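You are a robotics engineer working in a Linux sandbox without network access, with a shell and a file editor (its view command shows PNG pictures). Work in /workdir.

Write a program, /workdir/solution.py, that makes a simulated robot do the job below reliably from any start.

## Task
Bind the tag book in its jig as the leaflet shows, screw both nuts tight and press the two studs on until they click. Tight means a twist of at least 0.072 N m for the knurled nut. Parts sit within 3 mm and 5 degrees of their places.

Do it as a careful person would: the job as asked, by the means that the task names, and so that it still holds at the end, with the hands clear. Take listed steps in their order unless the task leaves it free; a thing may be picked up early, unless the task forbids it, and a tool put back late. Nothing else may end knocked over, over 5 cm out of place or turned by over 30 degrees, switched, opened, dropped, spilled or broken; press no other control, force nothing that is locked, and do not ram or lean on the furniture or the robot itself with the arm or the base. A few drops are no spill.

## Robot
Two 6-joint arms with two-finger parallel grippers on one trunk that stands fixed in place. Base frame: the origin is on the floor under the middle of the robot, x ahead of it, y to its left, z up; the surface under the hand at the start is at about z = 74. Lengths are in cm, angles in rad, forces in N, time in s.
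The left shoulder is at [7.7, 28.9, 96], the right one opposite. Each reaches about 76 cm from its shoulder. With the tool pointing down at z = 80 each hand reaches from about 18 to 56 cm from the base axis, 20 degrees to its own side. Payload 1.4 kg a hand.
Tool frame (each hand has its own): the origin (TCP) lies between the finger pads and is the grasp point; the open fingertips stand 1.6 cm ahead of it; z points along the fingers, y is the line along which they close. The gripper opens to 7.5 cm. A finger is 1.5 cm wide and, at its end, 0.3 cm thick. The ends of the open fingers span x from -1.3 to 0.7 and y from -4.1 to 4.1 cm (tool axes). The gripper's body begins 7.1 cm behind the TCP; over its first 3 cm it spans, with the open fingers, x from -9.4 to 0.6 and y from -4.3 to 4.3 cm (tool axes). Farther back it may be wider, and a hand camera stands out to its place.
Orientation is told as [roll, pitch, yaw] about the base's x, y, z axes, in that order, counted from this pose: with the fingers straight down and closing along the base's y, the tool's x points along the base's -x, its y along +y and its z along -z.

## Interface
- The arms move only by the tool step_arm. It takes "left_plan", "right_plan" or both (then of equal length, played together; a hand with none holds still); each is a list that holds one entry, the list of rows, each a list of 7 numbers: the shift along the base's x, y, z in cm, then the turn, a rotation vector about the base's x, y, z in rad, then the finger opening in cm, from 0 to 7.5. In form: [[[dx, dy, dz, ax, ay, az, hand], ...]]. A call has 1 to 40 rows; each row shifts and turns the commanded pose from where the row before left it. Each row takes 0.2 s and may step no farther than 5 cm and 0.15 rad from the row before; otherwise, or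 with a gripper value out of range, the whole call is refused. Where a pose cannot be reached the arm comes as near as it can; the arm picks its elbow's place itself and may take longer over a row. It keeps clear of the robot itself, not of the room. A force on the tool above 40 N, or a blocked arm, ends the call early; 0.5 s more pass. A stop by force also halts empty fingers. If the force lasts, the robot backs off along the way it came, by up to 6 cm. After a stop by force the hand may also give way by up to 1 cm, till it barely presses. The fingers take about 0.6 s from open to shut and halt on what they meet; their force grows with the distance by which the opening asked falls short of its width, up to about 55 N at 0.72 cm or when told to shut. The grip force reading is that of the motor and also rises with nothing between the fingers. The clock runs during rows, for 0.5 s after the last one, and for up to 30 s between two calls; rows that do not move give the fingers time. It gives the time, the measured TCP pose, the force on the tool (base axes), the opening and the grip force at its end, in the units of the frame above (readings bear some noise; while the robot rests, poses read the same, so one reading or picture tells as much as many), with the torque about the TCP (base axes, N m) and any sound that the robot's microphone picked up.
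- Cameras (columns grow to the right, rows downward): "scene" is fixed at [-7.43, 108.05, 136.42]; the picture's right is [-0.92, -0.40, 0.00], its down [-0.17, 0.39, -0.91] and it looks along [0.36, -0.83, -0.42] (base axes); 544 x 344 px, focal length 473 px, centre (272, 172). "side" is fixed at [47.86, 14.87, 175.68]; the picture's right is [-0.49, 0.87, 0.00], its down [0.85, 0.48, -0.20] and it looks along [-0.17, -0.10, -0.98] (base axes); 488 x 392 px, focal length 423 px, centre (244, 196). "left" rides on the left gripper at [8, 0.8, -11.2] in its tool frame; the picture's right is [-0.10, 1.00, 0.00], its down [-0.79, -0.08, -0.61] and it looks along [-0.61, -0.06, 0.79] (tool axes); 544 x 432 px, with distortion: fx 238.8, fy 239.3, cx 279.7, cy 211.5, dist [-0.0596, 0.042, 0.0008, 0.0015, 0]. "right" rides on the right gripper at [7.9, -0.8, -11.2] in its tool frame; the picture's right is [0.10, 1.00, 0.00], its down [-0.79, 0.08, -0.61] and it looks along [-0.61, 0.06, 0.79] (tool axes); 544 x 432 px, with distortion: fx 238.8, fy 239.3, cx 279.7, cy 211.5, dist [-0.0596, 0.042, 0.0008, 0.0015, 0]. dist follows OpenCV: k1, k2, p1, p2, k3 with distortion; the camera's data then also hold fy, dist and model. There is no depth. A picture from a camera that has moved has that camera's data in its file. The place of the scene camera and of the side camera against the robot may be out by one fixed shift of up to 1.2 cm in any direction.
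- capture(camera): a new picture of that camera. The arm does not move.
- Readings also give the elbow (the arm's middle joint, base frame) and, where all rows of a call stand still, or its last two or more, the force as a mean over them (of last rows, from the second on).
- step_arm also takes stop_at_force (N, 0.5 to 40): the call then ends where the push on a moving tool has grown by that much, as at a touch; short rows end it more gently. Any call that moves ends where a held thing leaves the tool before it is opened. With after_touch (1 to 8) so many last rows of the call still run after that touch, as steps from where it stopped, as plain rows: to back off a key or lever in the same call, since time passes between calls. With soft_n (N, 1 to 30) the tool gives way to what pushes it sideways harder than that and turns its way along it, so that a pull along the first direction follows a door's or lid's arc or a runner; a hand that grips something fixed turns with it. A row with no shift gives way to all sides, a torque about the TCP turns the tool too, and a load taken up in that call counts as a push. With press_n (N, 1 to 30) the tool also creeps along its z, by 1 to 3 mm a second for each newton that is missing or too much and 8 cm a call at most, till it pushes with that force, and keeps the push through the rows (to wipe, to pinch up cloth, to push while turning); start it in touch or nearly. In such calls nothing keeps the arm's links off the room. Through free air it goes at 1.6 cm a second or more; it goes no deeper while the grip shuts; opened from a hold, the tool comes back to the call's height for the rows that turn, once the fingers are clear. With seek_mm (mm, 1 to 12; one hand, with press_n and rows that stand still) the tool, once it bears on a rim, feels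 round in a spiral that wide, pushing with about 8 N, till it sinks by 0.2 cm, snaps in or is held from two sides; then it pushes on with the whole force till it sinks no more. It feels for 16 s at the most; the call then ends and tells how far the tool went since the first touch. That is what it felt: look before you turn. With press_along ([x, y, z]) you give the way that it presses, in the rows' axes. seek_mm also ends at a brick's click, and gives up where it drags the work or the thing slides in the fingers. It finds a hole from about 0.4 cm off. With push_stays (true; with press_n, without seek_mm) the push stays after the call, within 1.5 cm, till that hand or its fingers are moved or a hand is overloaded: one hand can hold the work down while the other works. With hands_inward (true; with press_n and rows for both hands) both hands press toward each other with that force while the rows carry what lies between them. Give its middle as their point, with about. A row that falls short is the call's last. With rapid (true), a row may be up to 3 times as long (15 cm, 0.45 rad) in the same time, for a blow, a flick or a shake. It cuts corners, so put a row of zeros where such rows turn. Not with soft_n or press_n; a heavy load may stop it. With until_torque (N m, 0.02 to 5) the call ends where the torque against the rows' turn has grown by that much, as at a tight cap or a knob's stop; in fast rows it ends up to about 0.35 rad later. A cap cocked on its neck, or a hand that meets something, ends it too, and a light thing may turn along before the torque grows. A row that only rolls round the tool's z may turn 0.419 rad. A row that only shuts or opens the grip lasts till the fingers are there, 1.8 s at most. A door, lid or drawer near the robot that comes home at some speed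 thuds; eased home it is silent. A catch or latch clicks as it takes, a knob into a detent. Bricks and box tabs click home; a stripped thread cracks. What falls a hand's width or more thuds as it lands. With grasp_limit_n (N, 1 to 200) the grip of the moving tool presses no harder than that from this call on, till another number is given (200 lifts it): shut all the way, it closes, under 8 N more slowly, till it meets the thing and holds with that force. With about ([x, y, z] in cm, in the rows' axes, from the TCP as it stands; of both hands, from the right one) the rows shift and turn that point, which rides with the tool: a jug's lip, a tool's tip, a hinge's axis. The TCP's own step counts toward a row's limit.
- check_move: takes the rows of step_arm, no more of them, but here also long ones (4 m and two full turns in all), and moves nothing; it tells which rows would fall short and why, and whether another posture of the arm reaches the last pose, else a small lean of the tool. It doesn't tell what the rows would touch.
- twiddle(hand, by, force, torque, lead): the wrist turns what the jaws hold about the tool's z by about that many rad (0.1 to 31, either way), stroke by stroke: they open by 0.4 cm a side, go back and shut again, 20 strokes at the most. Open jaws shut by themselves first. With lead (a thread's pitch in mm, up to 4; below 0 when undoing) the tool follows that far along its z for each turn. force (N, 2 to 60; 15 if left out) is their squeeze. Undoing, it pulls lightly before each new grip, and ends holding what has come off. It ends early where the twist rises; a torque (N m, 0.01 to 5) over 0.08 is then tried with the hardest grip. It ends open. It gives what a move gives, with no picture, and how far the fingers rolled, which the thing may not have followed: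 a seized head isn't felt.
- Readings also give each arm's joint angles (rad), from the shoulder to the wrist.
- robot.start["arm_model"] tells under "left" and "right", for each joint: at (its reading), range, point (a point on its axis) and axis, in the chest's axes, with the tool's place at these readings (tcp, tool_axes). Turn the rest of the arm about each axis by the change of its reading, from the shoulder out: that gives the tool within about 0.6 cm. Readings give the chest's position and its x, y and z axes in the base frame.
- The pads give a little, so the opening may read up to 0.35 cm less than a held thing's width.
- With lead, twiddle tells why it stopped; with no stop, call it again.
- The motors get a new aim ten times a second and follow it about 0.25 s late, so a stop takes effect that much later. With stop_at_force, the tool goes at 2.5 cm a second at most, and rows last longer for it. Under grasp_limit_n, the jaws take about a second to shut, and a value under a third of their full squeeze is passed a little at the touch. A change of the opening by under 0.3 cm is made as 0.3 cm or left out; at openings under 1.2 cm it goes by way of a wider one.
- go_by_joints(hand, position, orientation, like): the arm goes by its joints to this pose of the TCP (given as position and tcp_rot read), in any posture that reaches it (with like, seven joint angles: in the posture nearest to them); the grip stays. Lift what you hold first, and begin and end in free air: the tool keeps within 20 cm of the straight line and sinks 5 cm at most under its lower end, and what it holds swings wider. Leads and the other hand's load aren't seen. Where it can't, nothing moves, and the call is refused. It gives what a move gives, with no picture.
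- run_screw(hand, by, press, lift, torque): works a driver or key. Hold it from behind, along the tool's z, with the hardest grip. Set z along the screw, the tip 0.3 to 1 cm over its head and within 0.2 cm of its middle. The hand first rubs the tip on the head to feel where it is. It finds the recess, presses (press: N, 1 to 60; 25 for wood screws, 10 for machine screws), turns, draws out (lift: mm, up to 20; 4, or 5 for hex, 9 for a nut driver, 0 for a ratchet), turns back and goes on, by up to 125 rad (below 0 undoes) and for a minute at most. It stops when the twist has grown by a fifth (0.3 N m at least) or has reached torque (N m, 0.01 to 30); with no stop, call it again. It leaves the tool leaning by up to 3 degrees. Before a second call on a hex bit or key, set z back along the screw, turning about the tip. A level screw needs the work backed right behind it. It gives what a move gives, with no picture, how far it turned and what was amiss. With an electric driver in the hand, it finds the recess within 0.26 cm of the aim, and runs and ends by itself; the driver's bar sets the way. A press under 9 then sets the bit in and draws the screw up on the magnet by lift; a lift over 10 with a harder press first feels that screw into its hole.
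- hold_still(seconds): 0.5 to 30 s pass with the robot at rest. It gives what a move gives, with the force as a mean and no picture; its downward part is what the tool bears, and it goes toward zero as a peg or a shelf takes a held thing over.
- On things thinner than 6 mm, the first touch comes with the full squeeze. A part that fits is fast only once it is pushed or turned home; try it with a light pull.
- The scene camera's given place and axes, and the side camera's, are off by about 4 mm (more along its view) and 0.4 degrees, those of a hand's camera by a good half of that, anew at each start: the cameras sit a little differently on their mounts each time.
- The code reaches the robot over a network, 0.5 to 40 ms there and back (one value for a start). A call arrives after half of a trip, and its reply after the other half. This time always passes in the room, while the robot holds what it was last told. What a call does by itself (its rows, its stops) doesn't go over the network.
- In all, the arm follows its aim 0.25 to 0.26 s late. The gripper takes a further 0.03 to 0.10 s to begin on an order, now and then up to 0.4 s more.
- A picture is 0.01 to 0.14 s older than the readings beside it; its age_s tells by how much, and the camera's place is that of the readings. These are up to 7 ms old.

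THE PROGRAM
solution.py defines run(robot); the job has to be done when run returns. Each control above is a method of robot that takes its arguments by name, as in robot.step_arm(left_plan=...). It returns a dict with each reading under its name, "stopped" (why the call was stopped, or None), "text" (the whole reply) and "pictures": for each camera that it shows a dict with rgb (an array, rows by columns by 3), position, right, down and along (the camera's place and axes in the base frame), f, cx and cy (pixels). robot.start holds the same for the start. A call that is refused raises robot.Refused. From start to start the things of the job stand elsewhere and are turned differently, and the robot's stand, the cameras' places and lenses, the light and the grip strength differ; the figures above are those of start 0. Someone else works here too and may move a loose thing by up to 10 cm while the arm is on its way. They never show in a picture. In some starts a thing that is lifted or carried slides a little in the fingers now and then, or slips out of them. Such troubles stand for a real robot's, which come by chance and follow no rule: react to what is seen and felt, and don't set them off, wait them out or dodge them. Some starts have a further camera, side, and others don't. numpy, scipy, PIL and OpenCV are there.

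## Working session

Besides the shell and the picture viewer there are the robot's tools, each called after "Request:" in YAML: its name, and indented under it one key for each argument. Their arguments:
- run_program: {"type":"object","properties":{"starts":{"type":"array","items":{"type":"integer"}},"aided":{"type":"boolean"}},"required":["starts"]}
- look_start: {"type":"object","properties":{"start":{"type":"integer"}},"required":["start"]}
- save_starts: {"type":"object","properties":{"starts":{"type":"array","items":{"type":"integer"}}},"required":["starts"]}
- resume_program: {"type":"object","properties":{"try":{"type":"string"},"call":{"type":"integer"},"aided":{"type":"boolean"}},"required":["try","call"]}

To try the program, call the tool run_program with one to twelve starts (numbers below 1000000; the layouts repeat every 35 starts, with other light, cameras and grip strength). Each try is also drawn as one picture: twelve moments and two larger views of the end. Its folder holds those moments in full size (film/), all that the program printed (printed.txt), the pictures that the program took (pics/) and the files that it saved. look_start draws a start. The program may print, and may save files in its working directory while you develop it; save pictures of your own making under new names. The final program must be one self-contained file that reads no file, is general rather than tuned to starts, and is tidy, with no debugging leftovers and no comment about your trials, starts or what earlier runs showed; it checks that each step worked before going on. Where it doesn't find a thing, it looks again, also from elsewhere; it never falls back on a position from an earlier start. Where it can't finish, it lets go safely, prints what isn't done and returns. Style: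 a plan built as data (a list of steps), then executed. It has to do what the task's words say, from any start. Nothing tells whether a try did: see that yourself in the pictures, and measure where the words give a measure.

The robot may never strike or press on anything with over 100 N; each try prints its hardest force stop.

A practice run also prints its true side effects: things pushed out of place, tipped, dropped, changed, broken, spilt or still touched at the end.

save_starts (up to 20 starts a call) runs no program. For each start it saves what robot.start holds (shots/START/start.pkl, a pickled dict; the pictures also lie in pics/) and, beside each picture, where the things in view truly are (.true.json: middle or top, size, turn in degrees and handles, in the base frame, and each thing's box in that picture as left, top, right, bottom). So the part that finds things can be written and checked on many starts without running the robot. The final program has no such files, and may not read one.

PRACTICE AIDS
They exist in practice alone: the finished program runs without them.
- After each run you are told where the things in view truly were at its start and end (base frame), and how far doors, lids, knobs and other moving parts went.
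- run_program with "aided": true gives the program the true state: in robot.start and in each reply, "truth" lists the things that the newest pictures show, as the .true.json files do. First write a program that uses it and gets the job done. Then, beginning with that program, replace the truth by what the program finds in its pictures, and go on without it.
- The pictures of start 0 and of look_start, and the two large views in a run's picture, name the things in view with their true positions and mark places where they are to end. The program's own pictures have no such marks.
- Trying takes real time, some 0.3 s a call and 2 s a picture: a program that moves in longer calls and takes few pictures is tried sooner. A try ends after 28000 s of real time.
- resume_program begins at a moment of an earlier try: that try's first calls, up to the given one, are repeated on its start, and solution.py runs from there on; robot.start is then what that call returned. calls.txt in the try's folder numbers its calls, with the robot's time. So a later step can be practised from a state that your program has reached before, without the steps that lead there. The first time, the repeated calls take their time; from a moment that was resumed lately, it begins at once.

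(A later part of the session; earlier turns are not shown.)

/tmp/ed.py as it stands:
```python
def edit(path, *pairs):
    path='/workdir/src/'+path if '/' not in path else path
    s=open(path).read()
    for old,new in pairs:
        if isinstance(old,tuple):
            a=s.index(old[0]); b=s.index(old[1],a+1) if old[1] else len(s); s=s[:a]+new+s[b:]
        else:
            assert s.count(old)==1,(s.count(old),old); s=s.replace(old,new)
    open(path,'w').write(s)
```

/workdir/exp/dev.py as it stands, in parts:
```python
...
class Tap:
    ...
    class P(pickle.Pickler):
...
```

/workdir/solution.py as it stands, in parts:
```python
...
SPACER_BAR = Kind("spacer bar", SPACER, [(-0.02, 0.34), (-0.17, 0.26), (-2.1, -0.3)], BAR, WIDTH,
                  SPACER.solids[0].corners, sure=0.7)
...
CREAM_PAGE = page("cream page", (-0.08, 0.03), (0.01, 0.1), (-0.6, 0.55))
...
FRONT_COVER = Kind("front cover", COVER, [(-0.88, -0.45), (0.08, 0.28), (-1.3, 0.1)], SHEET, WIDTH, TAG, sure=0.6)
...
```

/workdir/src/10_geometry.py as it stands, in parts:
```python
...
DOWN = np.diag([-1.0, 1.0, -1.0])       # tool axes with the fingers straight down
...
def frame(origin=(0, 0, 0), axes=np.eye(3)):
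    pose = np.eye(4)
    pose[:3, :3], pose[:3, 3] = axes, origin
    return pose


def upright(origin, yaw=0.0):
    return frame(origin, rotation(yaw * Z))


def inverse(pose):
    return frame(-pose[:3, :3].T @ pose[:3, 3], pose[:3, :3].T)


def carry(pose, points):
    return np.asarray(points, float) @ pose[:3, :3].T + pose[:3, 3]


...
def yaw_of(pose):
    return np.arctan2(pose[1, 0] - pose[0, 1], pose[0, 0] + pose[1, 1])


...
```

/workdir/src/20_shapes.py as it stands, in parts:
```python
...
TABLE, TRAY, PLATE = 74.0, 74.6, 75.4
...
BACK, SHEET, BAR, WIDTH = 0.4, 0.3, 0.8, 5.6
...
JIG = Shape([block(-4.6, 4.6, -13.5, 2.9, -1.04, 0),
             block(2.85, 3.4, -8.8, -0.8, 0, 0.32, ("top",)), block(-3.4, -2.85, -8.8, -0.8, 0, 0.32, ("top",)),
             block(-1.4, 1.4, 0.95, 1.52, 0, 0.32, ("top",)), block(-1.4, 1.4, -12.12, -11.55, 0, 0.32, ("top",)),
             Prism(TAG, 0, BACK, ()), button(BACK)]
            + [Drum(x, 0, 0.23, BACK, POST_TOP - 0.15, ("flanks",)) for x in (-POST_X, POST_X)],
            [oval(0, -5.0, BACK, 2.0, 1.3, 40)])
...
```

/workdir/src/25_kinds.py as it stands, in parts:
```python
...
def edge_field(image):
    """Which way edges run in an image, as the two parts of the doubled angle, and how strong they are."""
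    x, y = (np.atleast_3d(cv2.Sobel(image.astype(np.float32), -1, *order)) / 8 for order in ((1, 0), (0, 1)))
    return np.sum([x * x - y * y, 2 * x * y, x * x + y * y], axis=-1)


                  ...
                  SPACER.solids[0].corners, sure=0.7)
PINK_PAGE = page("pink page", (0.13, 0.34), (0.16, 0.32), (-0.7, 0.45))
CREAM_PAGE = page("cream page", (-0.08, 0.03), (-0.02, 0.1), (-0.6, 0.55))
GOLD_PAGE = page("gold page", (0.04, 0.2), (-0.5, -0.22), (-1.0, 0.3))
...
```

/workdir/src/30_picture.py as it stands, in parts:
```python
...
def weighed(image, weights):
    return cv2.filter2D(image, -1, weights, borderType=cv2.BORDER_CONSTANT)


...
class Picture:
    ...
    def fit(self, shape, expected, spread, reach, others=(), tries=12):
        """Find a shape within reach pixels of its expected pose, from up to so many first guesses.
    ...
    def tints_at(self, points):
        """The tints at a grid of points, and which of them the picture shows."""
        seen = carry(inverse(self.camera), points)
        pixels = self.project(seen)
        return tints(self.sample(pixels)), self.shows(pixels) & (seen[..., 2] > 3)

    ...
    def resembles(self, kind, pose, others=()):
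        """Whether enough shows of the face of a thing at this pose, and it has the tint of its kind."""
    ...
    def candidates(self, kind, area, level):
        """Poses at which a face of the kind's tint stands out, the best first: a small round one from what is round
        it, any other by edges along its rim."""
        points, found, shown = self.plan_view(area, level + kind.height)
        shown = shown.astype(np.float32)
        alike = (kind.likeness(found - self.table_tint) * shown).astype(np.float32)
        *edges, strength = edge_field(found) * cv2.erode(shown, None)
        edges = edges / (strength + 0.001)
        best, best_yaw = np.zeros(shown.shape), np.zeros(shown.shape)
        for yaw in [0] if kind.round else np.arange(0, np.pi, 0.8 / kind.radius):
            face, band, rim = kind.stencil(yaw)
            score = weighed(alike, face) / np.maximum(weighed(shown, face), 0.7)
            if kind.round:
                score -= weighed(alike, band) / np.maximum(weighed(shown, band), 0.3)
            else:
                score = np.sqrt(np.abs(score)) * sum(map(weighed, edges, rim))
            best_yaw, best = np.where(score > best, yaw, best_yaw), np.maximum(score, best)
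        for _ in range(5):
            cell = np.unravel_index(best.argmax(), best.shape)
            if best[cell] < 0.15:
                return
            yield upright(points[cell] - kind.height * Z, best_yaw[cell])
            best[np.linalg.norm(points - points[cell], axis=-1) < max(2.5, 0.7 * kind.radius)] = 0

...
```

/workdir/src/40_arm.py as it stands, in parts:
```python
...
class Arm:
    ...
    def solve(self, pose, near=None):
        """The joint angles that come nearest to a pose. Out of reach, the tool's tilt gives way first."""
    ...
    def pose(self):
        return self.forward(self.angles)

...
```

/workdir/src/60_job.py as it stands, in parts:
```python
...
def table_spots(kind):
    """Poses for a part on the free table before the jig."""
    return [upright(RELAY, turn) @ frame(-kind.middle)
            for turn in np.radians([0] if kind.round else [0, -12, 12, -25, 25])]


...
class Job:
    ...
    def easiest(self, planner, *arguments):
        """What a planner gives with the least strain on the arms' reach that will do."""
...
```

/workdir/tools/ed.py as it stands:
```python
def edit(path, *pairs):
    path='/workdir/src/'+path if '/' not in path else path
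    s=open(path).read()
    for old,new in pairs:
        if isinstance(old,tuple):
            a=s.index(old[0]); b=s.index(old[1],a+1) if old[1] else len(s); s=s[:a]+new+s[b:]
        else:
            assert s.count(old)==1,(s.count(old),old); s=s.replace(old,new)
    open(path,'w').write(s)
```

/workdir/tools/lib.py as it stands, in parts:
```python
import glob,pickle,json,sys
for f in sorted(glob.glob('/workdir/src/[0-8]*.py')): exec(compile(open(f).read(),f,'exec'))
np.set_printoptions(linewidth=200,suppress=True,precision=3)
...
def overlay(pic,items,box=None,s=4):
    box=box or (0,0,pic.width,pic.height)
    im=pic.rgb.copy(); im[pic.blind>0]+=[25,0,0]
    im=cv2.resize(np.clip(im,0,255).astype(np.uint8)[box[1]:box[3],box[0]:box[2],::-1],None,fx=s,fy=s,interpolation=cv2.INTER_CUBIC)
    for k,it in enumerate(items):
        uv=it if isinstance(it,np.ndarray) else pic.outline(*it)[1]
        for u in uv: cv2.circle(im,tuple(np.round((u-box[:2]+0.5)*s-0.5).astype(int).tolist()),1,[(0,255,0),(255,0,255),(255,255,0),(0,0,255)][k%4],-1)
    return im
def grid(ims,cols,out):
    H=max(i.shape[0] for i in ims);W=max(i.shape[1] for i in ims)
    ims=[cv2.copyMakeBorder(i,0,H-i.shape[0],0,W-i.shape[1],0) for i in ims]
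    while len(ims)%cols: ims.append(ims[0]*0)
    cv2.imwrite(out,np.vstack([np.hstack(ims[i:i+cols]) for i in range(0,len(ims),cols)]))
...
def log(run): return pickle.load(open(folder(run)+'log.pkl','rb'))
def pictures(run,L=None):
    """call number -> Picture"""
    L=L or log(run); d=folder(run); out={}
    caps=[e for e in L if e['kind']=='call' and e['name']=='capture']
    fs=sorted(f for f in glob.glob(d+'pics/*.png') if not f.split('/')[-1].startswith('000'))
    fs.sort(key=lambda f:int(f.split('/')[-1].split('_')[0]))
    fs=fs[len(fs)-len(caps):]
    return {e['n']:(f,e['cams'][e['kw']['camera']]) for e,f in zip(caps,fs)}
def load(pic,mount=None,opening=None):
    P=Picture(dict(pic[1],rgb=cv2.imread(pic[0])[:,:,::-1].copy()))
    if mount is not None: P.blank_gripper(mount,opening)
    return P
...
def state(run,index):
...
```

```bash
cd /workdir/tools && sed -i "s#^for f in sorted(glob.glob('/workdir/src/\[0-8\]\*.py'))#import os\nfor f in sorted(glob.glob(os.environ.get('SRC','/workdir/src')+'/[0-8]*.py'))#" lib.py && head -4 lib.py && tail -1 /tmp/a.txt; tail -1 /tmp/b.txt; (SRC=/workdir/old/src034 python3 n23.py 034:114 034:39 034:137 > /tmp/a0.txt 2>&1 &  SRC=/workdir/old/src034 python3 n23.py 034:116 034:121 034:106 034:111 034:122 034:124 034:129 034:45 034:62 > /tmp/b0.txt 2>&1; wait); cat /tmp/a0.txt /tmp/b0.txt | grep -v 'missed cream page .45' | cut -c1-700
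```

```text
import glob,pickle,json,sys
import os
for f in sorted(glob.glob(os.environ.get('SRC','/workdir/src')+'/[0-8]*.py')): exec(compile(open(f).read(),f,'exec'))
np.set_printoptions(linewidth=200,suppress=True,precision=3)
[(('binding jig', 'false'), 5), (('binding jig', 'found'), 6), (('blue jewel stud', 'found'), 6), (('cream page', 'false'), 1), (('cream page', 'found'), 36), (('cream page', 'missed'), 8), (('gold page', 'found'), 5), (('knurled nut', 'false'), 2), (('knurled nut', 'found'), 12), (('pink page', 'found'), 6), (('red rose stud', 'found'), 6), (('spacer bar', 'false'), 3), (('spacer bar', 'found'), 20), (('teal front cover', 'found'), 6)] 141.970535032
[(('binding jig', 'false'), 3), (('binding jig', 'found'), 18), (('blue jewel stud', 'found'), 18), (('cream page', 'found'), 9), (('cream page', 'missed'), 1), (('gold page', 'found'), 11), (('knurled nut', 'false'), 3), (('knurled nut', 'found'), 33), (('knurled nut', 'missed'), 3), (('pink page', 'found'), 17), (('pink page', 'missed'), 1), (('red rose stud', 'found'), 18), (('spacer bar', 'false'), 9), (('spacer bar', 'found'), 53), (('spacer bar', 'missed'), 1), (('teal front cover', 'found'), 18)] 160.460917838
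034:114 4 false binding jig [57.9 14.  74.1] -180 0.59
034:114 18 false binding jig [ 67.3 -12.   77. ] -92 0.74
034:114 345 false cream page [44.5 -8.5 73.9] 166 0.81
034:39 18 false binding jig [53.2 21.9 75.2] -174 0.52
034:39 18 false binding jig [ 56.8 -14.9  73.8] -8 0.51
034:39 18 false binding jig [46.8 20.3 76.2] -173 0.51
034:39 26 false knurled nut [45.6 26.  74.5] 0 0.82
034:39 28 false knurled nut [44.8 20.6 74.6] 0 0.74
034:137 4 false binding jig [44.3 16.9 71.6] -177 0.56
[(('binding jig', 'false'), 6), (('binding jig', 'found'), 6), (('blue jewel stud', 'found'), 6), (('cream page', 'false'), 1), (('cream page', 'found'), 5), (('cream page', 'missed'), 39), (('gold page', 'found'), 5), (('knurled nut', 'false'), 2), (('knurled nut', 'found'), 12), (('pink page', 'found'), 6), (('red rose stud', 'found'), 6), (('spacer bar', 'found'), 20), (('teal front cover', 'found'), 6)] 71.45024255099999
034:116 10 missed cream page [32.7, -22.9, 76.0] []
034:116 10 false knurled nut [ 32.  -27.9  74.6] 0 0.71
034:116 16 false binding jig [ 25.3 -16.3  76.8] 80 0.59
034:116 24 missed knurled nut [47.0, 22.5, 75.3] []
034:121 26 false knurled nut [35.4 14.3 74.6] 0 0.86
034:106 10 missed spacer bar [41.6, -35.4, 75.0] [(array([ 50.4, -38. ,  74.7]), np.float64(0.89)), (array([ 50.7, -38.1,  74.3]), np.float64(0.87)), (array([ 50.9, -38.2,  74. ]), np.float64(0.87))]
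034:106 10 missed cream page [43.9, -24.4, 76.0] []
034:106 24 false knurled nut [40.9 21.1 74.5] 0 0.78
034:122 10 missed cream page [46.9, -26.0, 76.0] []
034:124 12 missed knurled nut [59.0, -7.8, 75.3] []
034:124 14 missed knurled nut [59.0, -7.8, 75.3] []
034:45 26 missed pink page [48.0, 28.1, 76.0] []
034:62 4 false binding jig [ 34.2 -29.1  75.8] 90 0.5
[(('binding jig', 'false'), 2), (('binding jig', 'found'), 18), (('blue jewel stud', 'found'), 18), (('cream page', 'found'), 7), (('cream page', 'missed'), 3), (('gold page', 'found'), 11), (('knurled nut', 'false'), 3), (('knurled nut', 'found'), 33), (('knurled nut', 'missed'), 3), (('pink page', 'found'), 17), (('pink page', 'missed'), 1), (('red rose stud', 'found'), 18), (('spacer bar', 'found'), 53), (('spacer bar', 'missed'), 1), (('teal front cover', 'found'), 18)] 110.858525319
```

```bash
cd /workdir/tools && python3 - <<'EOF'
from ed import edit
edit('30_picture.py',
('''        """Poses at which a face of the kind's tint stands out, the best first: a small round one from what is round
        it, any other by edges along its rim."""''','''        """Poses at which a face of the kind's tint stands out, the best first. A page can be as pale as the table,
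        so sheets are told by the edges along their rim."""'''),
('''            if kind.round:
                score -= weighed(alike, band) / np.maximum(weighed(shown, band), 0.3)
            else:
                score = np.sqrt(np.abs(score)) * sum(map(weighed, edges, rim))
''','''            if kind.height == SHEET:
                score = np.sqrt(np.abs(score)) * sum(map(weighed, edges, rim))
            else:
                score -= weighed(alike, band) / np.maximum(weighed(shown, band), 0.3)
'''))
EOF
cat > n24.py <<'EOF'
from lib import *
np.set_printoptions(precision=2)
run=sys.argv[1]; K=globals()[sys.argv[2]]; L=log(run); pics=pictures(run,L); ims=[]; calls={e['n']:e for e in L if e['kind']=='call'}
J=[t for c in calls.values() for t in c['r'].get('truth',[]) if t['name']=='binding jig'][0]['centre']
for n in map(int,sys.argv[3:]):
    e=[e for e in L if e['kind']=='look' and e['n']==n][0]; P=load(pics[n],e['mount'],e['opening']); P.camera=e['camera']; P.table_tint=e['tint']
    y=e['camera'][1,3]; area=(J[0]-30,J[0]+16,y-28,y+28); O=[(JIG,upright([J[0],J[1]+5.3,PLATE]))]; items=[]
    for c in P.candidates(K,area,TRAY+.4):
        p=c@frame(-K.middle); f,sh=(r[0] for r in P.tints_at(carry(p,K.face)[None])); fs=[P.fit(K.shape,p@upright(K.middle,t)@frame(-K.middle),[1.5,1.5,1,.05,.05,.12],9,O,7) for t in (0,np.pi)]
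        b=max(fs,key=lambda f:f.backed); items.append((K.shape,inverse(P.camera)@b.pose))
        print(n,c[:2,3],round(np.degrees(yaw_of(c))),P.resembles(K,p,O),np.median(f[sh],0)-P.table_tint,[(round(f.backed,2),f.count) for f in fs],b.pose[:3,3])
    ims.append(overlay(P,items[:3],s=2)[::-1,::-1])
grid(ims,2,'../v/a.png')
EOF
python3 n24.py 034:114 CREAM_PAGE 247 307 311 446;  python3 n24.py 034:45 PINK_PAGE 26; python3 n24.py 034:122 CREAM_PAGE 10;python3 n24.py 034:114 CREAM_PAGE 247 307 311 446 >/dev/null
```

```text
247 [45.25 -6.15] 162 True [-0.07  0.05  0.17] [(np.float64(0.53), 70), (np.float64(0.98), 125)] [47.   -1.47 74.25]
247 [46.75 -1.4 ] 162 True [-0.05  0.04  0.14] [(np.float64(0.49), 66), (np.float64(0.46), 58)] [45.09 -6.16 75.35]
247 [35.75 -6.9 ] 0 True [ 0.   -0.01 -0.14] [(np.float64(0.35), 62), (np.float64(0.35), 63)] [ 35.61 -12.63  75.69]
247 [ 51.  -16.9] 88 True [ 0.   -0.01  0.01] [(np.float64(0.64), 53), (np.float64(0.62), 68)] [ 45.71 -17.08  75.66]
247 [35.75 -1.9 ] 0 True [-0.    0.   -0.09] [(np.float64(0.32), 58), (np.float64(0.31), 56)] [35.72  3.01 75.16]
307 [ 36.   -32.64] 0 True [-0.    0.01 -0.07] [(np.float64(0.38), 73), (np.float64(0.42), 75)] [ 35.8  -37.67  75.94]
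307 [ 36.   -37.64] 0 True [-0.   -0.01 -0.17] [(np.float64(0.37), 71), (np.float64(0.36), 68)] [ 35.74 -32.18  75.53]
307 [ 36.   -27.64] 0 True [-0.    0.01 -0.02] [(np.float64(0.38), 68), (np.float64(0.37), 66)] [ 35.78 -22.69  76.48]
307 [ 50.   -16.14] 88 True [-0. -0. -0.] [(np.float64(0.32), 43), (np.float64(0.37), 48)] [ 55.13 -15.29  75.85]
307 [ 55.   -16.39] 88 True [-0.   -0.01 -0.02] [(np.float64(0.61), 39), (np.float64(0.42), 17)] [ 50.74 -15.2   75.68]
311 [ 55.75 -15.64] 88 True [-0.    0.   -0.06] [(np.float64(0.46), 73), (np.float64(0.47), 75)] [ 59.25 -16.54  77.42]
311 [64.5  -0.89] 0 True [-0.01 -0.01  0.02] [(np.float64(0.61), 72), (np.float64(0.63), 67)] [66.54 -4.81 76.86]
311 [ 60.75 -15.64] 88 True [-0.   -0.01 -0.03] [(np.float64(0.44), 71), (np.float64(0.45), 73)] [ 63.59 -16.67  77.43]
311 [ 50.75 -15.39] 88 True [-0.    0.01 -0.06] [(np.float64(0.39), 67), (np.float64(0.41), 72)] [ 55.77 -16.37  76.23]
311 [47.   -0.14] 162 True [-0.04  0.04  0.13] [(np.float64(0.48), 67), (np.float64(0.49), 68)] [48.45  6.05 74.52]
446 [35.5  22.87] 0 True [-0.04  0.01  0.15] [(np.float64(0.46), 68), (np.float64(0.45), 68)] [35.12 27.11 76.93]
446 [35.25 17.87] 0 True [-0.03  0.01  0.14] [(np.float64(0.4), 64), (np.float64(0.44), 67)] [35.21 13.19 75.23]
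446 [35.25 12.87] 0 True [-0.01  0.01  0.11] [(np.float64(0.34), 59), (np.float64(0.31), 53)] [35.45 17.62 73.15]
446 [35.25 -6.38] 0 True [ 0.   -0.02 -0.08] [(np.float64(0.36), 64), (np.float64(0.35), 63)] [35.09 -1.16 75.53]
446 [46.5  -1.38] 162 True [-0.07  0.07  0.18] [(np.float64(0.43), 55), (np.float64(0.46), 59)] [48.35  3.68 76.4 ]
26 [48.5  27.86] 7 True [0.13 0.24 0.13] [(np.float64(0.95), 130), (np.float64(0.59), 77)] [47.6  33.26 75.64]
26 [55.75 54.11] 61 True [ 0.16  0.19 -0.09] [(np.float64(0.52), 71), (np.float64(0.53), 57)] [60.62 51.09 74.92]
26 [51.25 23.86] 81 False [ 0.1   0.18 -0.11] [(np.float64(0.46), 73), (np.float64(0.5), 78)] [57.03 22.96 74.84]
26 [48.   32.61] 7 False [0.1  0.22 0.09] [(np.float64(0.54), 72), (np.float64(0.53), 70)] [47.28 37.8  74.97]
10 [ 46.75 -25.69] 0 False [-0.14  0.07  0.15] [(np.float64(1.0), 127), (np.float64(0.58), 76)] [ 46.38 -20.34  75.42]
10 [ 67.5  -24.19] 0 False [ 0.   -0.02  0.02] [(np.float64(0.64), 81), (np.float64(0.58), 76)] [ 69.8  -17.83  75.72]
10 [ 54.   -14.94] 88 True [-0.02 -0.01  0.04] [(np.float64(0.49), 54), (np.float64(0.37), 30)] [ 48.1  -15.54  76.31]
10 [ 67.5  -29.19] 0 False [ 0.01 -0.02  0.01] [(np.float64(0.44), 57), (np.float64(0.42), 56)] [ 65.9  -24.55  75.98]
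10 [ 67.5  -19.19] 175 False [-0.01 -0.02  0.03] [(np.float64(0.6), 55), (np.float64(0.72), 53)] [ 69.4  -13.75  75.87]
```

View /workdir/v/a.png

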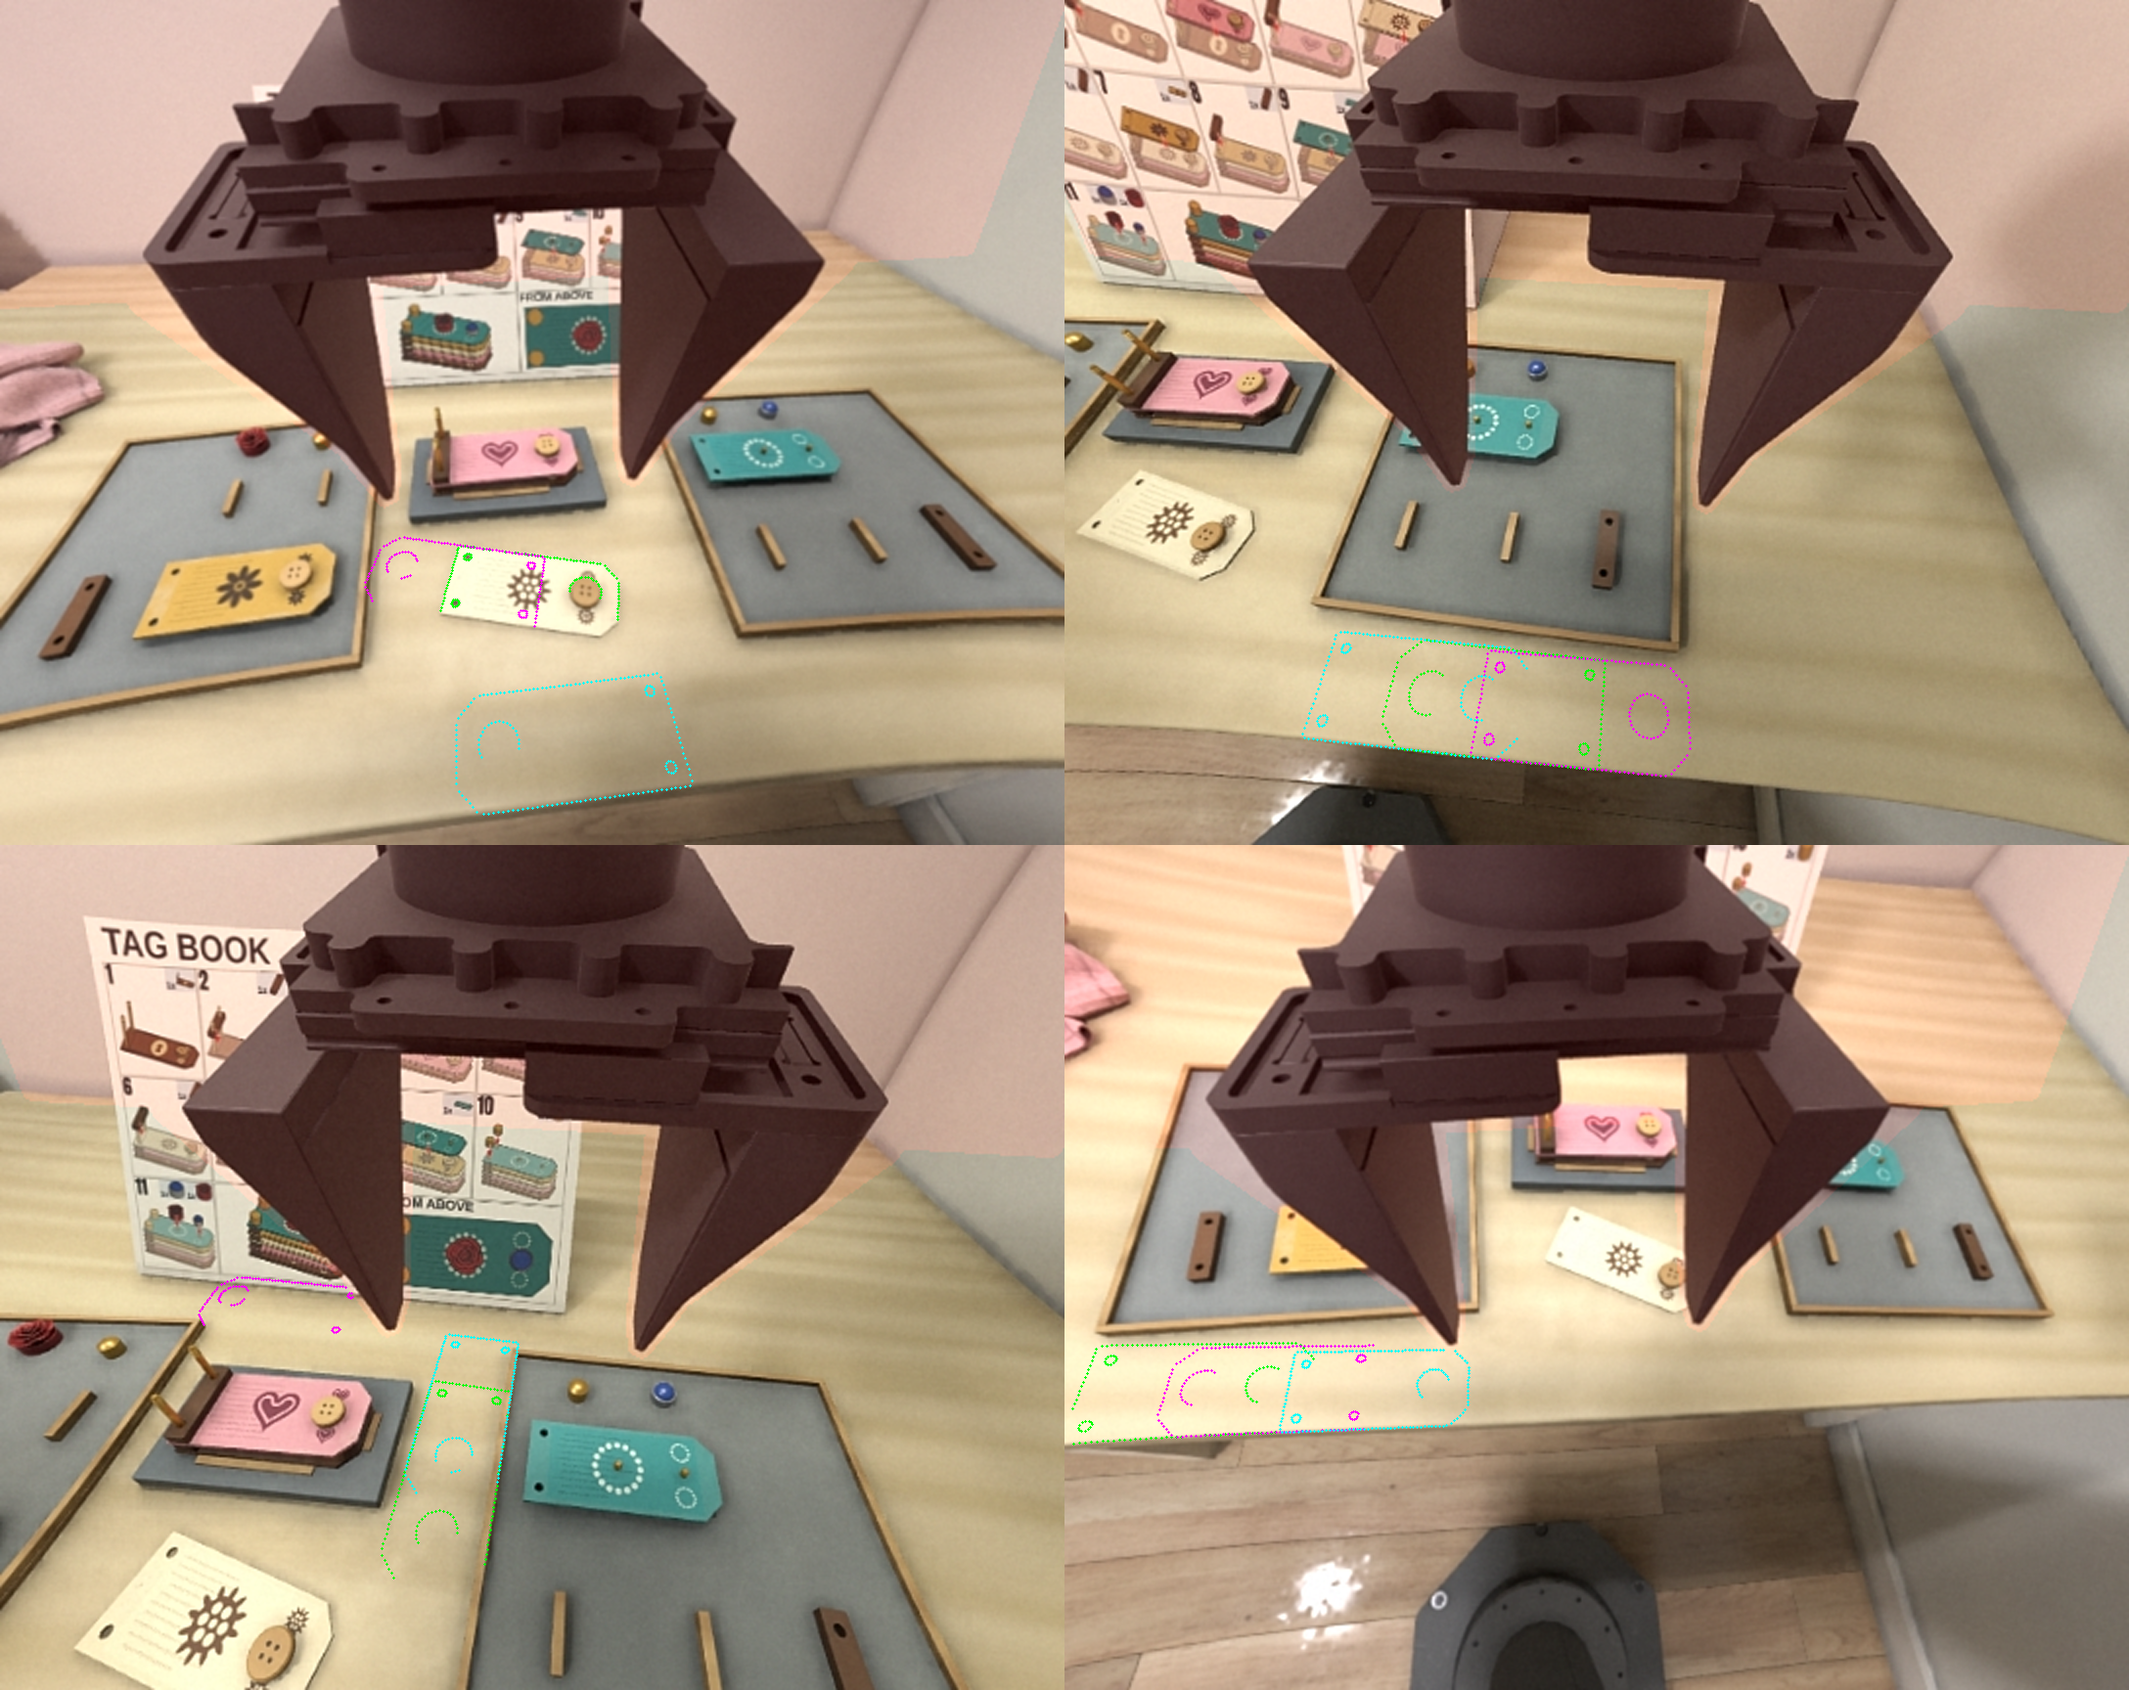

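```bash
cd /workdir/tools && python3 - <<'EOF'
from ed import edit
edit('30_picture.py',
('''so sheets are told by the edges along their rim."""''','''so sheets are told by their print and by the edges along their rim."""'''),
('''        *edges, strength = edge_field(found) * cv2.erode(shown, None)
        edges = edges / (strength + 0.001)
''','''        field = edge_field(found) * cv2.erode(shown, None)
        *edges, busy = field / (field[2] + 0.001)
'''),
('''score = np.sqrt(np.abs(score)) * sum(map(weighed, edges, rim))''','''score = np.sqrt(np.abs(score)) * sum(map(weighed, edges, rim)) * np.minimum(4 * weighed(busy, face), 1)'''))
edit('25_kinds.py',('''(-0.08, 0.03), (-0.02, 0.1)''','''(-0.16, 0.03), (-0.02, 0.12)'''),('''(0.13, 0.34), (0.16, 0.32)''','''(0.08, 0.34), (0.15, 0.32)'''))
EOF
python3 n24.py 034:114 CREAM_PAGE 247 307 311 446 | cut -c1-150
(python3 n23.py 034:114 034:39 034:137 > /tmp/a.txt 2>&1 &  python3 n23.py 034:116 034:121 034:106 034:111 034:122 034:124 034:129 034:45 034:62 > /tmp/b.txt 2>&1; wait); cat /tmp/a.txt /tmp/b.txt | grep -v 'false binding'| cut -c1-700
```

```text
247 [45.25 -6.15] 162 True [-0.07  0.05  0.17] [(np.float64(0.53), 70), (np.float64(0.98), 125)] [47.   -1.47 74.25]
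247 [46.75 -1.4 ] 162 True [-0.05  0.04  0.14] [(np.float64(0.49), 66), (np.float64(0.46), 58)] [45.09 -6.16 75.35]
247 [35.75 -6.65] 0 True [ 0.   -0.01 -0.14] [(np.float64(0.34), 61), (np.float64(0.36), 64)] [ 35.61 -11.09  75.47]
247 [ 51.25 -17.15] 88 True [ 0.   -0.01  0.  ] [(np.float64(0.63), 62), (np.float64(0.61), 68)] [ 45.93 -16.83  75.24]
247 [38.25 10.6 ] 0 True [-0.    0.    0.02] [(np.float64(0.46), 55), (np.float64(0.48), 55)] [38.46  5.26 75.18]
307 [ 36.   -37.89] 0 True [-0.   -0.01 -0.18] [(np.float64(0.36), 67), (np.float64(0.36), 69)] [ 35.82 -43.17  75.5 ]
307 [ 50.   -16.39] 88 True [-0. -0. -0.] [(np.float64(0.34), 40), (np.float64(0.36), 47)] [ 55.22 -15.17  75.69]
307 [ 36.25 -32.89] 175 True [-0.    0.01 -0.11] [(np.float64(0.4), 71), (np.float64(0.39), 74)] [ 35.94 -37.64  77.9 ]
307 [ 36.75 -28.14] 168 True [-0.    0.01 -0.05] [(np.float64(0.2), 35), (np.float64(0.2), 36)] [ 37.2  -23.66  77.31]
307 [ 54.75 -15.89] 94 True [-0.   -0.01 -0.02] [(np.float64(0.42), 35), (np.float64(0.69), 47)] [ 60.23 -15.66  75.23]
311 [ 55.75 -15.64] 88 True [-0.    0.   -0.06] [(np.float64(0.46), 73), (np.float64(0.47), 75)] [ 59.25 -16.54  77.42]
311 [47.   -0.39] 162 True [-0.05  0.04  0.14] [(np.float64(0.48), 72), (np.float64(0.49), 68)] [48.45  6.07 74.39]
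311 [45.5  -5.39] 162 True [-0.06  0.05  0.17] [(np.float64(0.67), 75), (np.float64(0.99), 125)] [47.    0.4  74.13]
311 [ 60.75 -15.89] 88 True [-0.   -0.01 -0.03] [(np.float64(0.43), 69), (np.float64(0.45), 73)] [ 63.66 -16.66  77.26]
311 [ 50.75 -15.64] 88 True [-0.    0.01 -0.07] [(np.float64(0.38), 66), (np.float64(0.4), 71)] [ 55.78 -16.36  76.21]
446 [46.   -3.13] 155 True [-0.09  0.1   0.21] [(np.float64(0.54), 71), (np.float64(0.46), 58)] [45.16 -6.3  74.29]
446 [37.   23.37] 0 True [-0.01  0.01  0.12] [(np.float64(0.34), 54), (np.float64(0.35), 55)] [37.16 17.59 75.36]
446 [36.75 18.37] 0 True [-0.01  0.01  0.12] [(np.float64(0.37), 58), (np.float64(0.36), 55)] [36.74 23.77 74.61]
446 [44.75  2.37] 88 True [-0.01  0.01  0.12] [(np.float64(0.34), 53), (np.float64(0.33), 53)] [40.26  2.68 75.54]
446 [35.   13.12] 0 True [-0.01  0.01  0.11] [(np.float64(0.48), 78), (np.float64(0.33), 58)] [34.76 17.18 79.36]
034:114 343 false cream page [53.1  5.  74.9] 94 0.77
034:114 446 missed cream page [45.6, -5.4, 74.5] []
034:39 26 false knurled nut [45.6 26.  74.5] 0 0.82
034:39 28 false knurled nut [44.8 20.6 74.6] 0 0.74
[(('binding jig', 'false'), 4), (('binding jig', 'found'), 6), (('blue jewel stud', 'found'), 6), (('cream page', 'false'), 1), (('cream page', 'found'), 43), (('cream page', 'missed'), 1), (('gold page', 'found'), 5), (('knurled nut', 'false'), 2), (('knurled nut', 'found'), 12), (('pink page', 'found'), 6), (('red rose stud', 'found'), 6), (('spacer bar', 'found'), 20), (('teal front cover', 'found'), 6)] 137.27589798399998
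034:116 10 false knurled nut [ 32.  -27.9  74.6] 0 0.71
034:116 24 missed knurled nut [47.0, 22.5, 75.3] []
034:121 26 false knurled nut [35.4 14.3 74.6] 0 0.86
034:106 10 missed spacer bar [41.6, -35.4, 75.0] [(array([ 50.4, -38. ,  74.7]), np.float64(0.89)), (array([ 50.7, -38.1,  74.3]), np.float64(0.87)), (array([ 50.9, -38.2,  74. ]), np.float64(0.87))]
034:106 24 false knurled nut [40.9 21.1 74.5] 0 0.78
034:124 12 missed knurled nut [59.0, -7.8, 75.3] []
034:124 14 missed knurled nut [59.0, -7.8, 75.3] []
034:129 14 false cream page [ 36.4 -20.1  75.8] 166 0.76
[(('binding jig', 'false'), 5), (('binding jig', 'found'), 18), (('blue jewel stud', 'found'), 18), (('cream page', 'false'), 1), (('cream page', 'found'), 10), (('gold page', 'found'), 11), (('knurled nut', 'false'), 3), (('knurled nut', 'found'), 33), (('knurled nut', 'missed'), 3), (('pink page', 'found'), 18), (('red rose stud', 'found'), 18), (('spacer bar', 'found'), 53), (('spacer bar', 'missed'), 1), (('teal front cover', 'found'), 18)] 159.75787627
```

```bash
cd /workdir/tools && python3 - <<'EOF'
from lib import *
import collections
np.set_printoptions(precision=2)
R=collections.defaultdict(list)
for d in sorted(glob.glob('/workdir/runs/03[34]_start*')):
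    L=pickle.load(open(d+'/log.pkl','rb')); seen=set()
    for e in L:
        if e['kind']=='fit' and e['by'][-2:]==['approach','fit_loose'] and e['n'] not in seen:
            seen.add(e['n']); R[e['what']].append(e['backed']*e['alike'])
for k,v in R.items(): print(k,len(v),np.sort(v)[:14])
EOF
(python3 mock.py 1 034:114 034:39 034:137 034:116 034:121 034:106 > /tmp/a.txt 2>&1 & python3 mock.py 1 034:111 034:122 034:124 034:129 034:45 034:62 > /tmp/b.txt 2>&1; wait); cat /tmp/a.txt /tmp/b.txt | cut -c1-300
```

```text
nut 40 [0.   0.71 0.84 0.84 0.89 0.89 0.89 0.9  0.9  0.9  0.9  0.92 0.92 0.92]
rose stud 27 [0.   0.   0.   0.   0.   0.   0.   0.   0.   0.   0.   0.68 0.78 0.78]
jewel stud 16 [0.76 0.78 0.78 0.81 0.83 0.88 0.88 0.88 0.88 0.9  0.9  0.92 0.92 0.92]
spacer bar 73 [0.   0.   0.09 0.8  0.84 0.84 0.88 0.88 0.9  0.91 0.92 0.92 0.93 0.96]
pink page 14 [0.89 0.93 0.93 0.94 0.94 0.95 0.95 0.95 0.95 0.96 0.96 0.96 0.96 0.98]
cream page 30 [0.62 0.71 0.89 0.91 0.91 0.92 0.94 0.94 0.96 0.96 0.97 0.97 0.97 0.97]
gold page 11 [0.91 0.92 0.92 0.92 0.94 0.94 0.95 0.95 0.96 0.96 0.96]
front cover 24 [0.24 0.86 0.88 0.88 0.9  0.91 0.91 0.92 0.92 0.92 0.92 0.93 0.93 0.93]
limit left [0.501 0.861 1.652 0.422 1.218 2.066]
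limit left [0.501 0.861 1.652 0.397 1.218 2.072]
limit left [0.496 0.878 1.641 0.404 1.229 2.063]
limit left [0.496 0.878 1.641 0.404 1.229 2.063]
limit left [0.501 0.858 1.65  0.421 1.218 2.065]
limit left [0.501 0.858 1.65  0.399 1.218 2.071]
limit left [0.496 0.875 1.641 0.404 1.229 2.063]
limit left [0.496 0.875 1.641 0.404 1.229 2.063]
034:114 ['48l', '27l', '26l', '48l', '26l', '27l', '46l', '46l', '188l', '187l', '51r', '30r', '6r'] rows 4769 cpu 10
drift left
034:39 ['47l', '26l', '29l', '48l', '27l', '27l', '48l', '48l', '199l', '187l', '30l', '32r', '6r'] rows 4792 cpu 12
034:137 ['46l', '26l', '47l', '48l', '26l', '27l', '27l', '46l', '121l', '153l', '45r', '26r', '6r'] rows 4299 cpu 6
While trying to thread the cream page: no cream page is to be seen
   trouble {'text': 'no cream page is to be seen'}
034:116 ['48l', '26l', '50l', '79l', '27l', '27l', '27l', '46l', '119l', '135l', '27l', '29r', '6r'] rows 4350 cpu 7
drift right
034:121 ['47l', '26l', '26l', '47l', '27l', '27l', '48l', '45l', '155l', '170l', '49r', '29r', '6r'] rows 4501 cpu 6
drift right
034:106 ['29l', '26l', '26l', '46l', '47l', '26l', '47l', '45l', '156l', '256l', '50r', '30r', '6r'] rows 4973 cpu 7
drift right
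034:111 ['46l', '26l', '26l', '46l', '26l', '26l', '47l', '45l', '160l', '136l', '31l', '53l', '6l'] rows 4418 cpu 7
While trying to thread the cream page: no cream page is to be seen
   trouble {'text': 'no cream page is to be seen'}
limit left [0.481 0.871 1.625 0.483 1.199 2.081]
limit left [0.481 0.871 1.625 0.461 1.197 2.091]
limit left [0.477 0.888 1.618 0.467 1.206 2.084]
limit left [0.477 0.888 1.618 0.467 1.206 2.084]
034:122 ['47l', '26l', '27l', '79l', '27l', '27l', '46l', '47l', '208l', '187l', '50r', '30r', '6r'] rows 4896 cpu 12
034:124 ['47l', '26l', '27l', '47l', '26l', '26l', '46l', '46l', '124l', '135l', '29l', '52l', '6l'] rows 4273 cpu 7
drift right
034:129 ['26l', '26l', '26l', '47l', '48l', '27l', '48l', '46l', '120l', '136l', '27l', '50l', '6l'] rows 4305 cpu 6
034:45 ['47l', '26l', '26l', '48l', '27l', '27l', '48l', '46l', '119l', '136l', '25l', '50l', '6l'] rows 4260 cpu 6
034:62 ['48l', '28l', '28l', '46l', '27l', '26l', '47l', '45l', '187l', '188l', '49r', '31r', '6r'] rows 4733 cpu 7
```

```bash
cd /workdir/tools && SRC=/workdir/old/src034 python3 mock.py 1 034:114 | cut -c1-200; python3 - <<'EOF'
from lib import *
j=state('034:114',1); print(j.worker.limits,j.worker.offsets)
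import mock
for h in (j.worker,j.helper): h.strain=0
for r in ('034:114','034:39','034:62','034:124','034:137','034:121'):
  j=state(r,1)
  for K,z in ((SPACER_BAR,1.5),(CREAM_PAGE,2.3),(FRONT_COVER,4.5)):
    seat=frame(z*Z); us=partial(j.threading_grasps,K,seat)
    for sp in table_spots(K)[:1]:
        hand,pose,grasp,laid=j.easiest(j.plan_fetch,K,sp,us)
        T=pose@grasp; print(r,K.name,'strain',hand.strain,laid is None,np.degrees(Rotation.from_matrix(T[:3,:3]@DOWN).as_euler('xyz')).round(),hand.solve(T)-hand.offsets)
EOF
```

```text
034:114 ['48l', '26l', '26l', '47l', '26l', '27l', '47l', '46l', '172l', '187l', '49r', '28r', '6r'] rows 4630 cpu 7
[[-2.583 -1.536  0.5   -1.536  0.035 -2.059]
 [ 3.019  2.059  3.054  1.536  3.107  2.059]] [0.    0.018 0.022 0.044 0.018 0.027]
034:114 spacer bar strain 0.16 True [  0. -40. -90.] [ 0.642  0.876  1.546  0.171  1.011 -0.828]
034:114 cream page strain 0.16 True [-0. 20. 90.] [0.493 0.859 1.642 0.397 1.235 2.024]
034:114 front cover strain 0.16 True [-0. 20. 90.] [0.493 0.859 1.642 0.397 1.235 2.024]
034:39 spacer bar strain 0.16 False [  0. -20. -90.] [ 0.624  0.967  1.283  0.723  1.28  -0.857]
034:39 cream page strain 0.25 True [-0. 20. 90.] [0.358 0.846 1.683 0.527 1.236 2.01 ]
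034:39 front cover strain 0.25 True [-0. 20. 90.] [0.358 0.846 1.683 0.527 1.236 2.01 ]
034:62 spacer bar strain 0 True [  0. -35. -90.] [ 0.785  0.897  1.491  0.286  1.115 -0.679]
034:62 cream page strain 0 True [  0. -35. -90.] [ 0.7    0.8    1.701  0.21   1.078 -0.764]
034:62 front cover strain 0 True [  0. -35. -90.] [ 0.7    0.8    1.701  0.21   1.078 -0.764]
034:124 spacer bar strain 0 True [  0. -20. -90.] [ 0.5    0.648  1.889  0.445  1.259 -1.045]
034:124 cream page strain 0 True [  0. -20. -90.] [ 0.37   0.605  1.99   0.429  1.239 -1.181]
034:124 front cover strain 0 True [  0. -20. -90.] [ 0.37   0.605  1.99   0.429  1.239 -1.181]
034:137 spacer bar strain 0 True [  0. -20. -91.] [ 0.955  0.698  1.806  0.355  1.355 -0.536]
034:137 cream page strain 0 True [  0. -20. -91.] [ 0.869  0.598  2.017  0.263  1.331 -0.621]
034:137 front cover strain 0 True [  0. -20. -91.] [ 0.869  0.598  2.017  0.263  1.331 -0.621]
034:121 spacer bar strain 0 True [  0. -25. -91.] [ 0.919  0.889  1.452  0.461  1.317 -0.63 ]
034:121 cream page strain 0 True [  0. -25. -91.] [ 0.842  0.775  1.696  0.353  1.291 -0.705]
034:121 front cover strain 0 True [  0. -25. -91.] [ 0.842  0.775  1.696  0.353  1.291 -0.705]
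```

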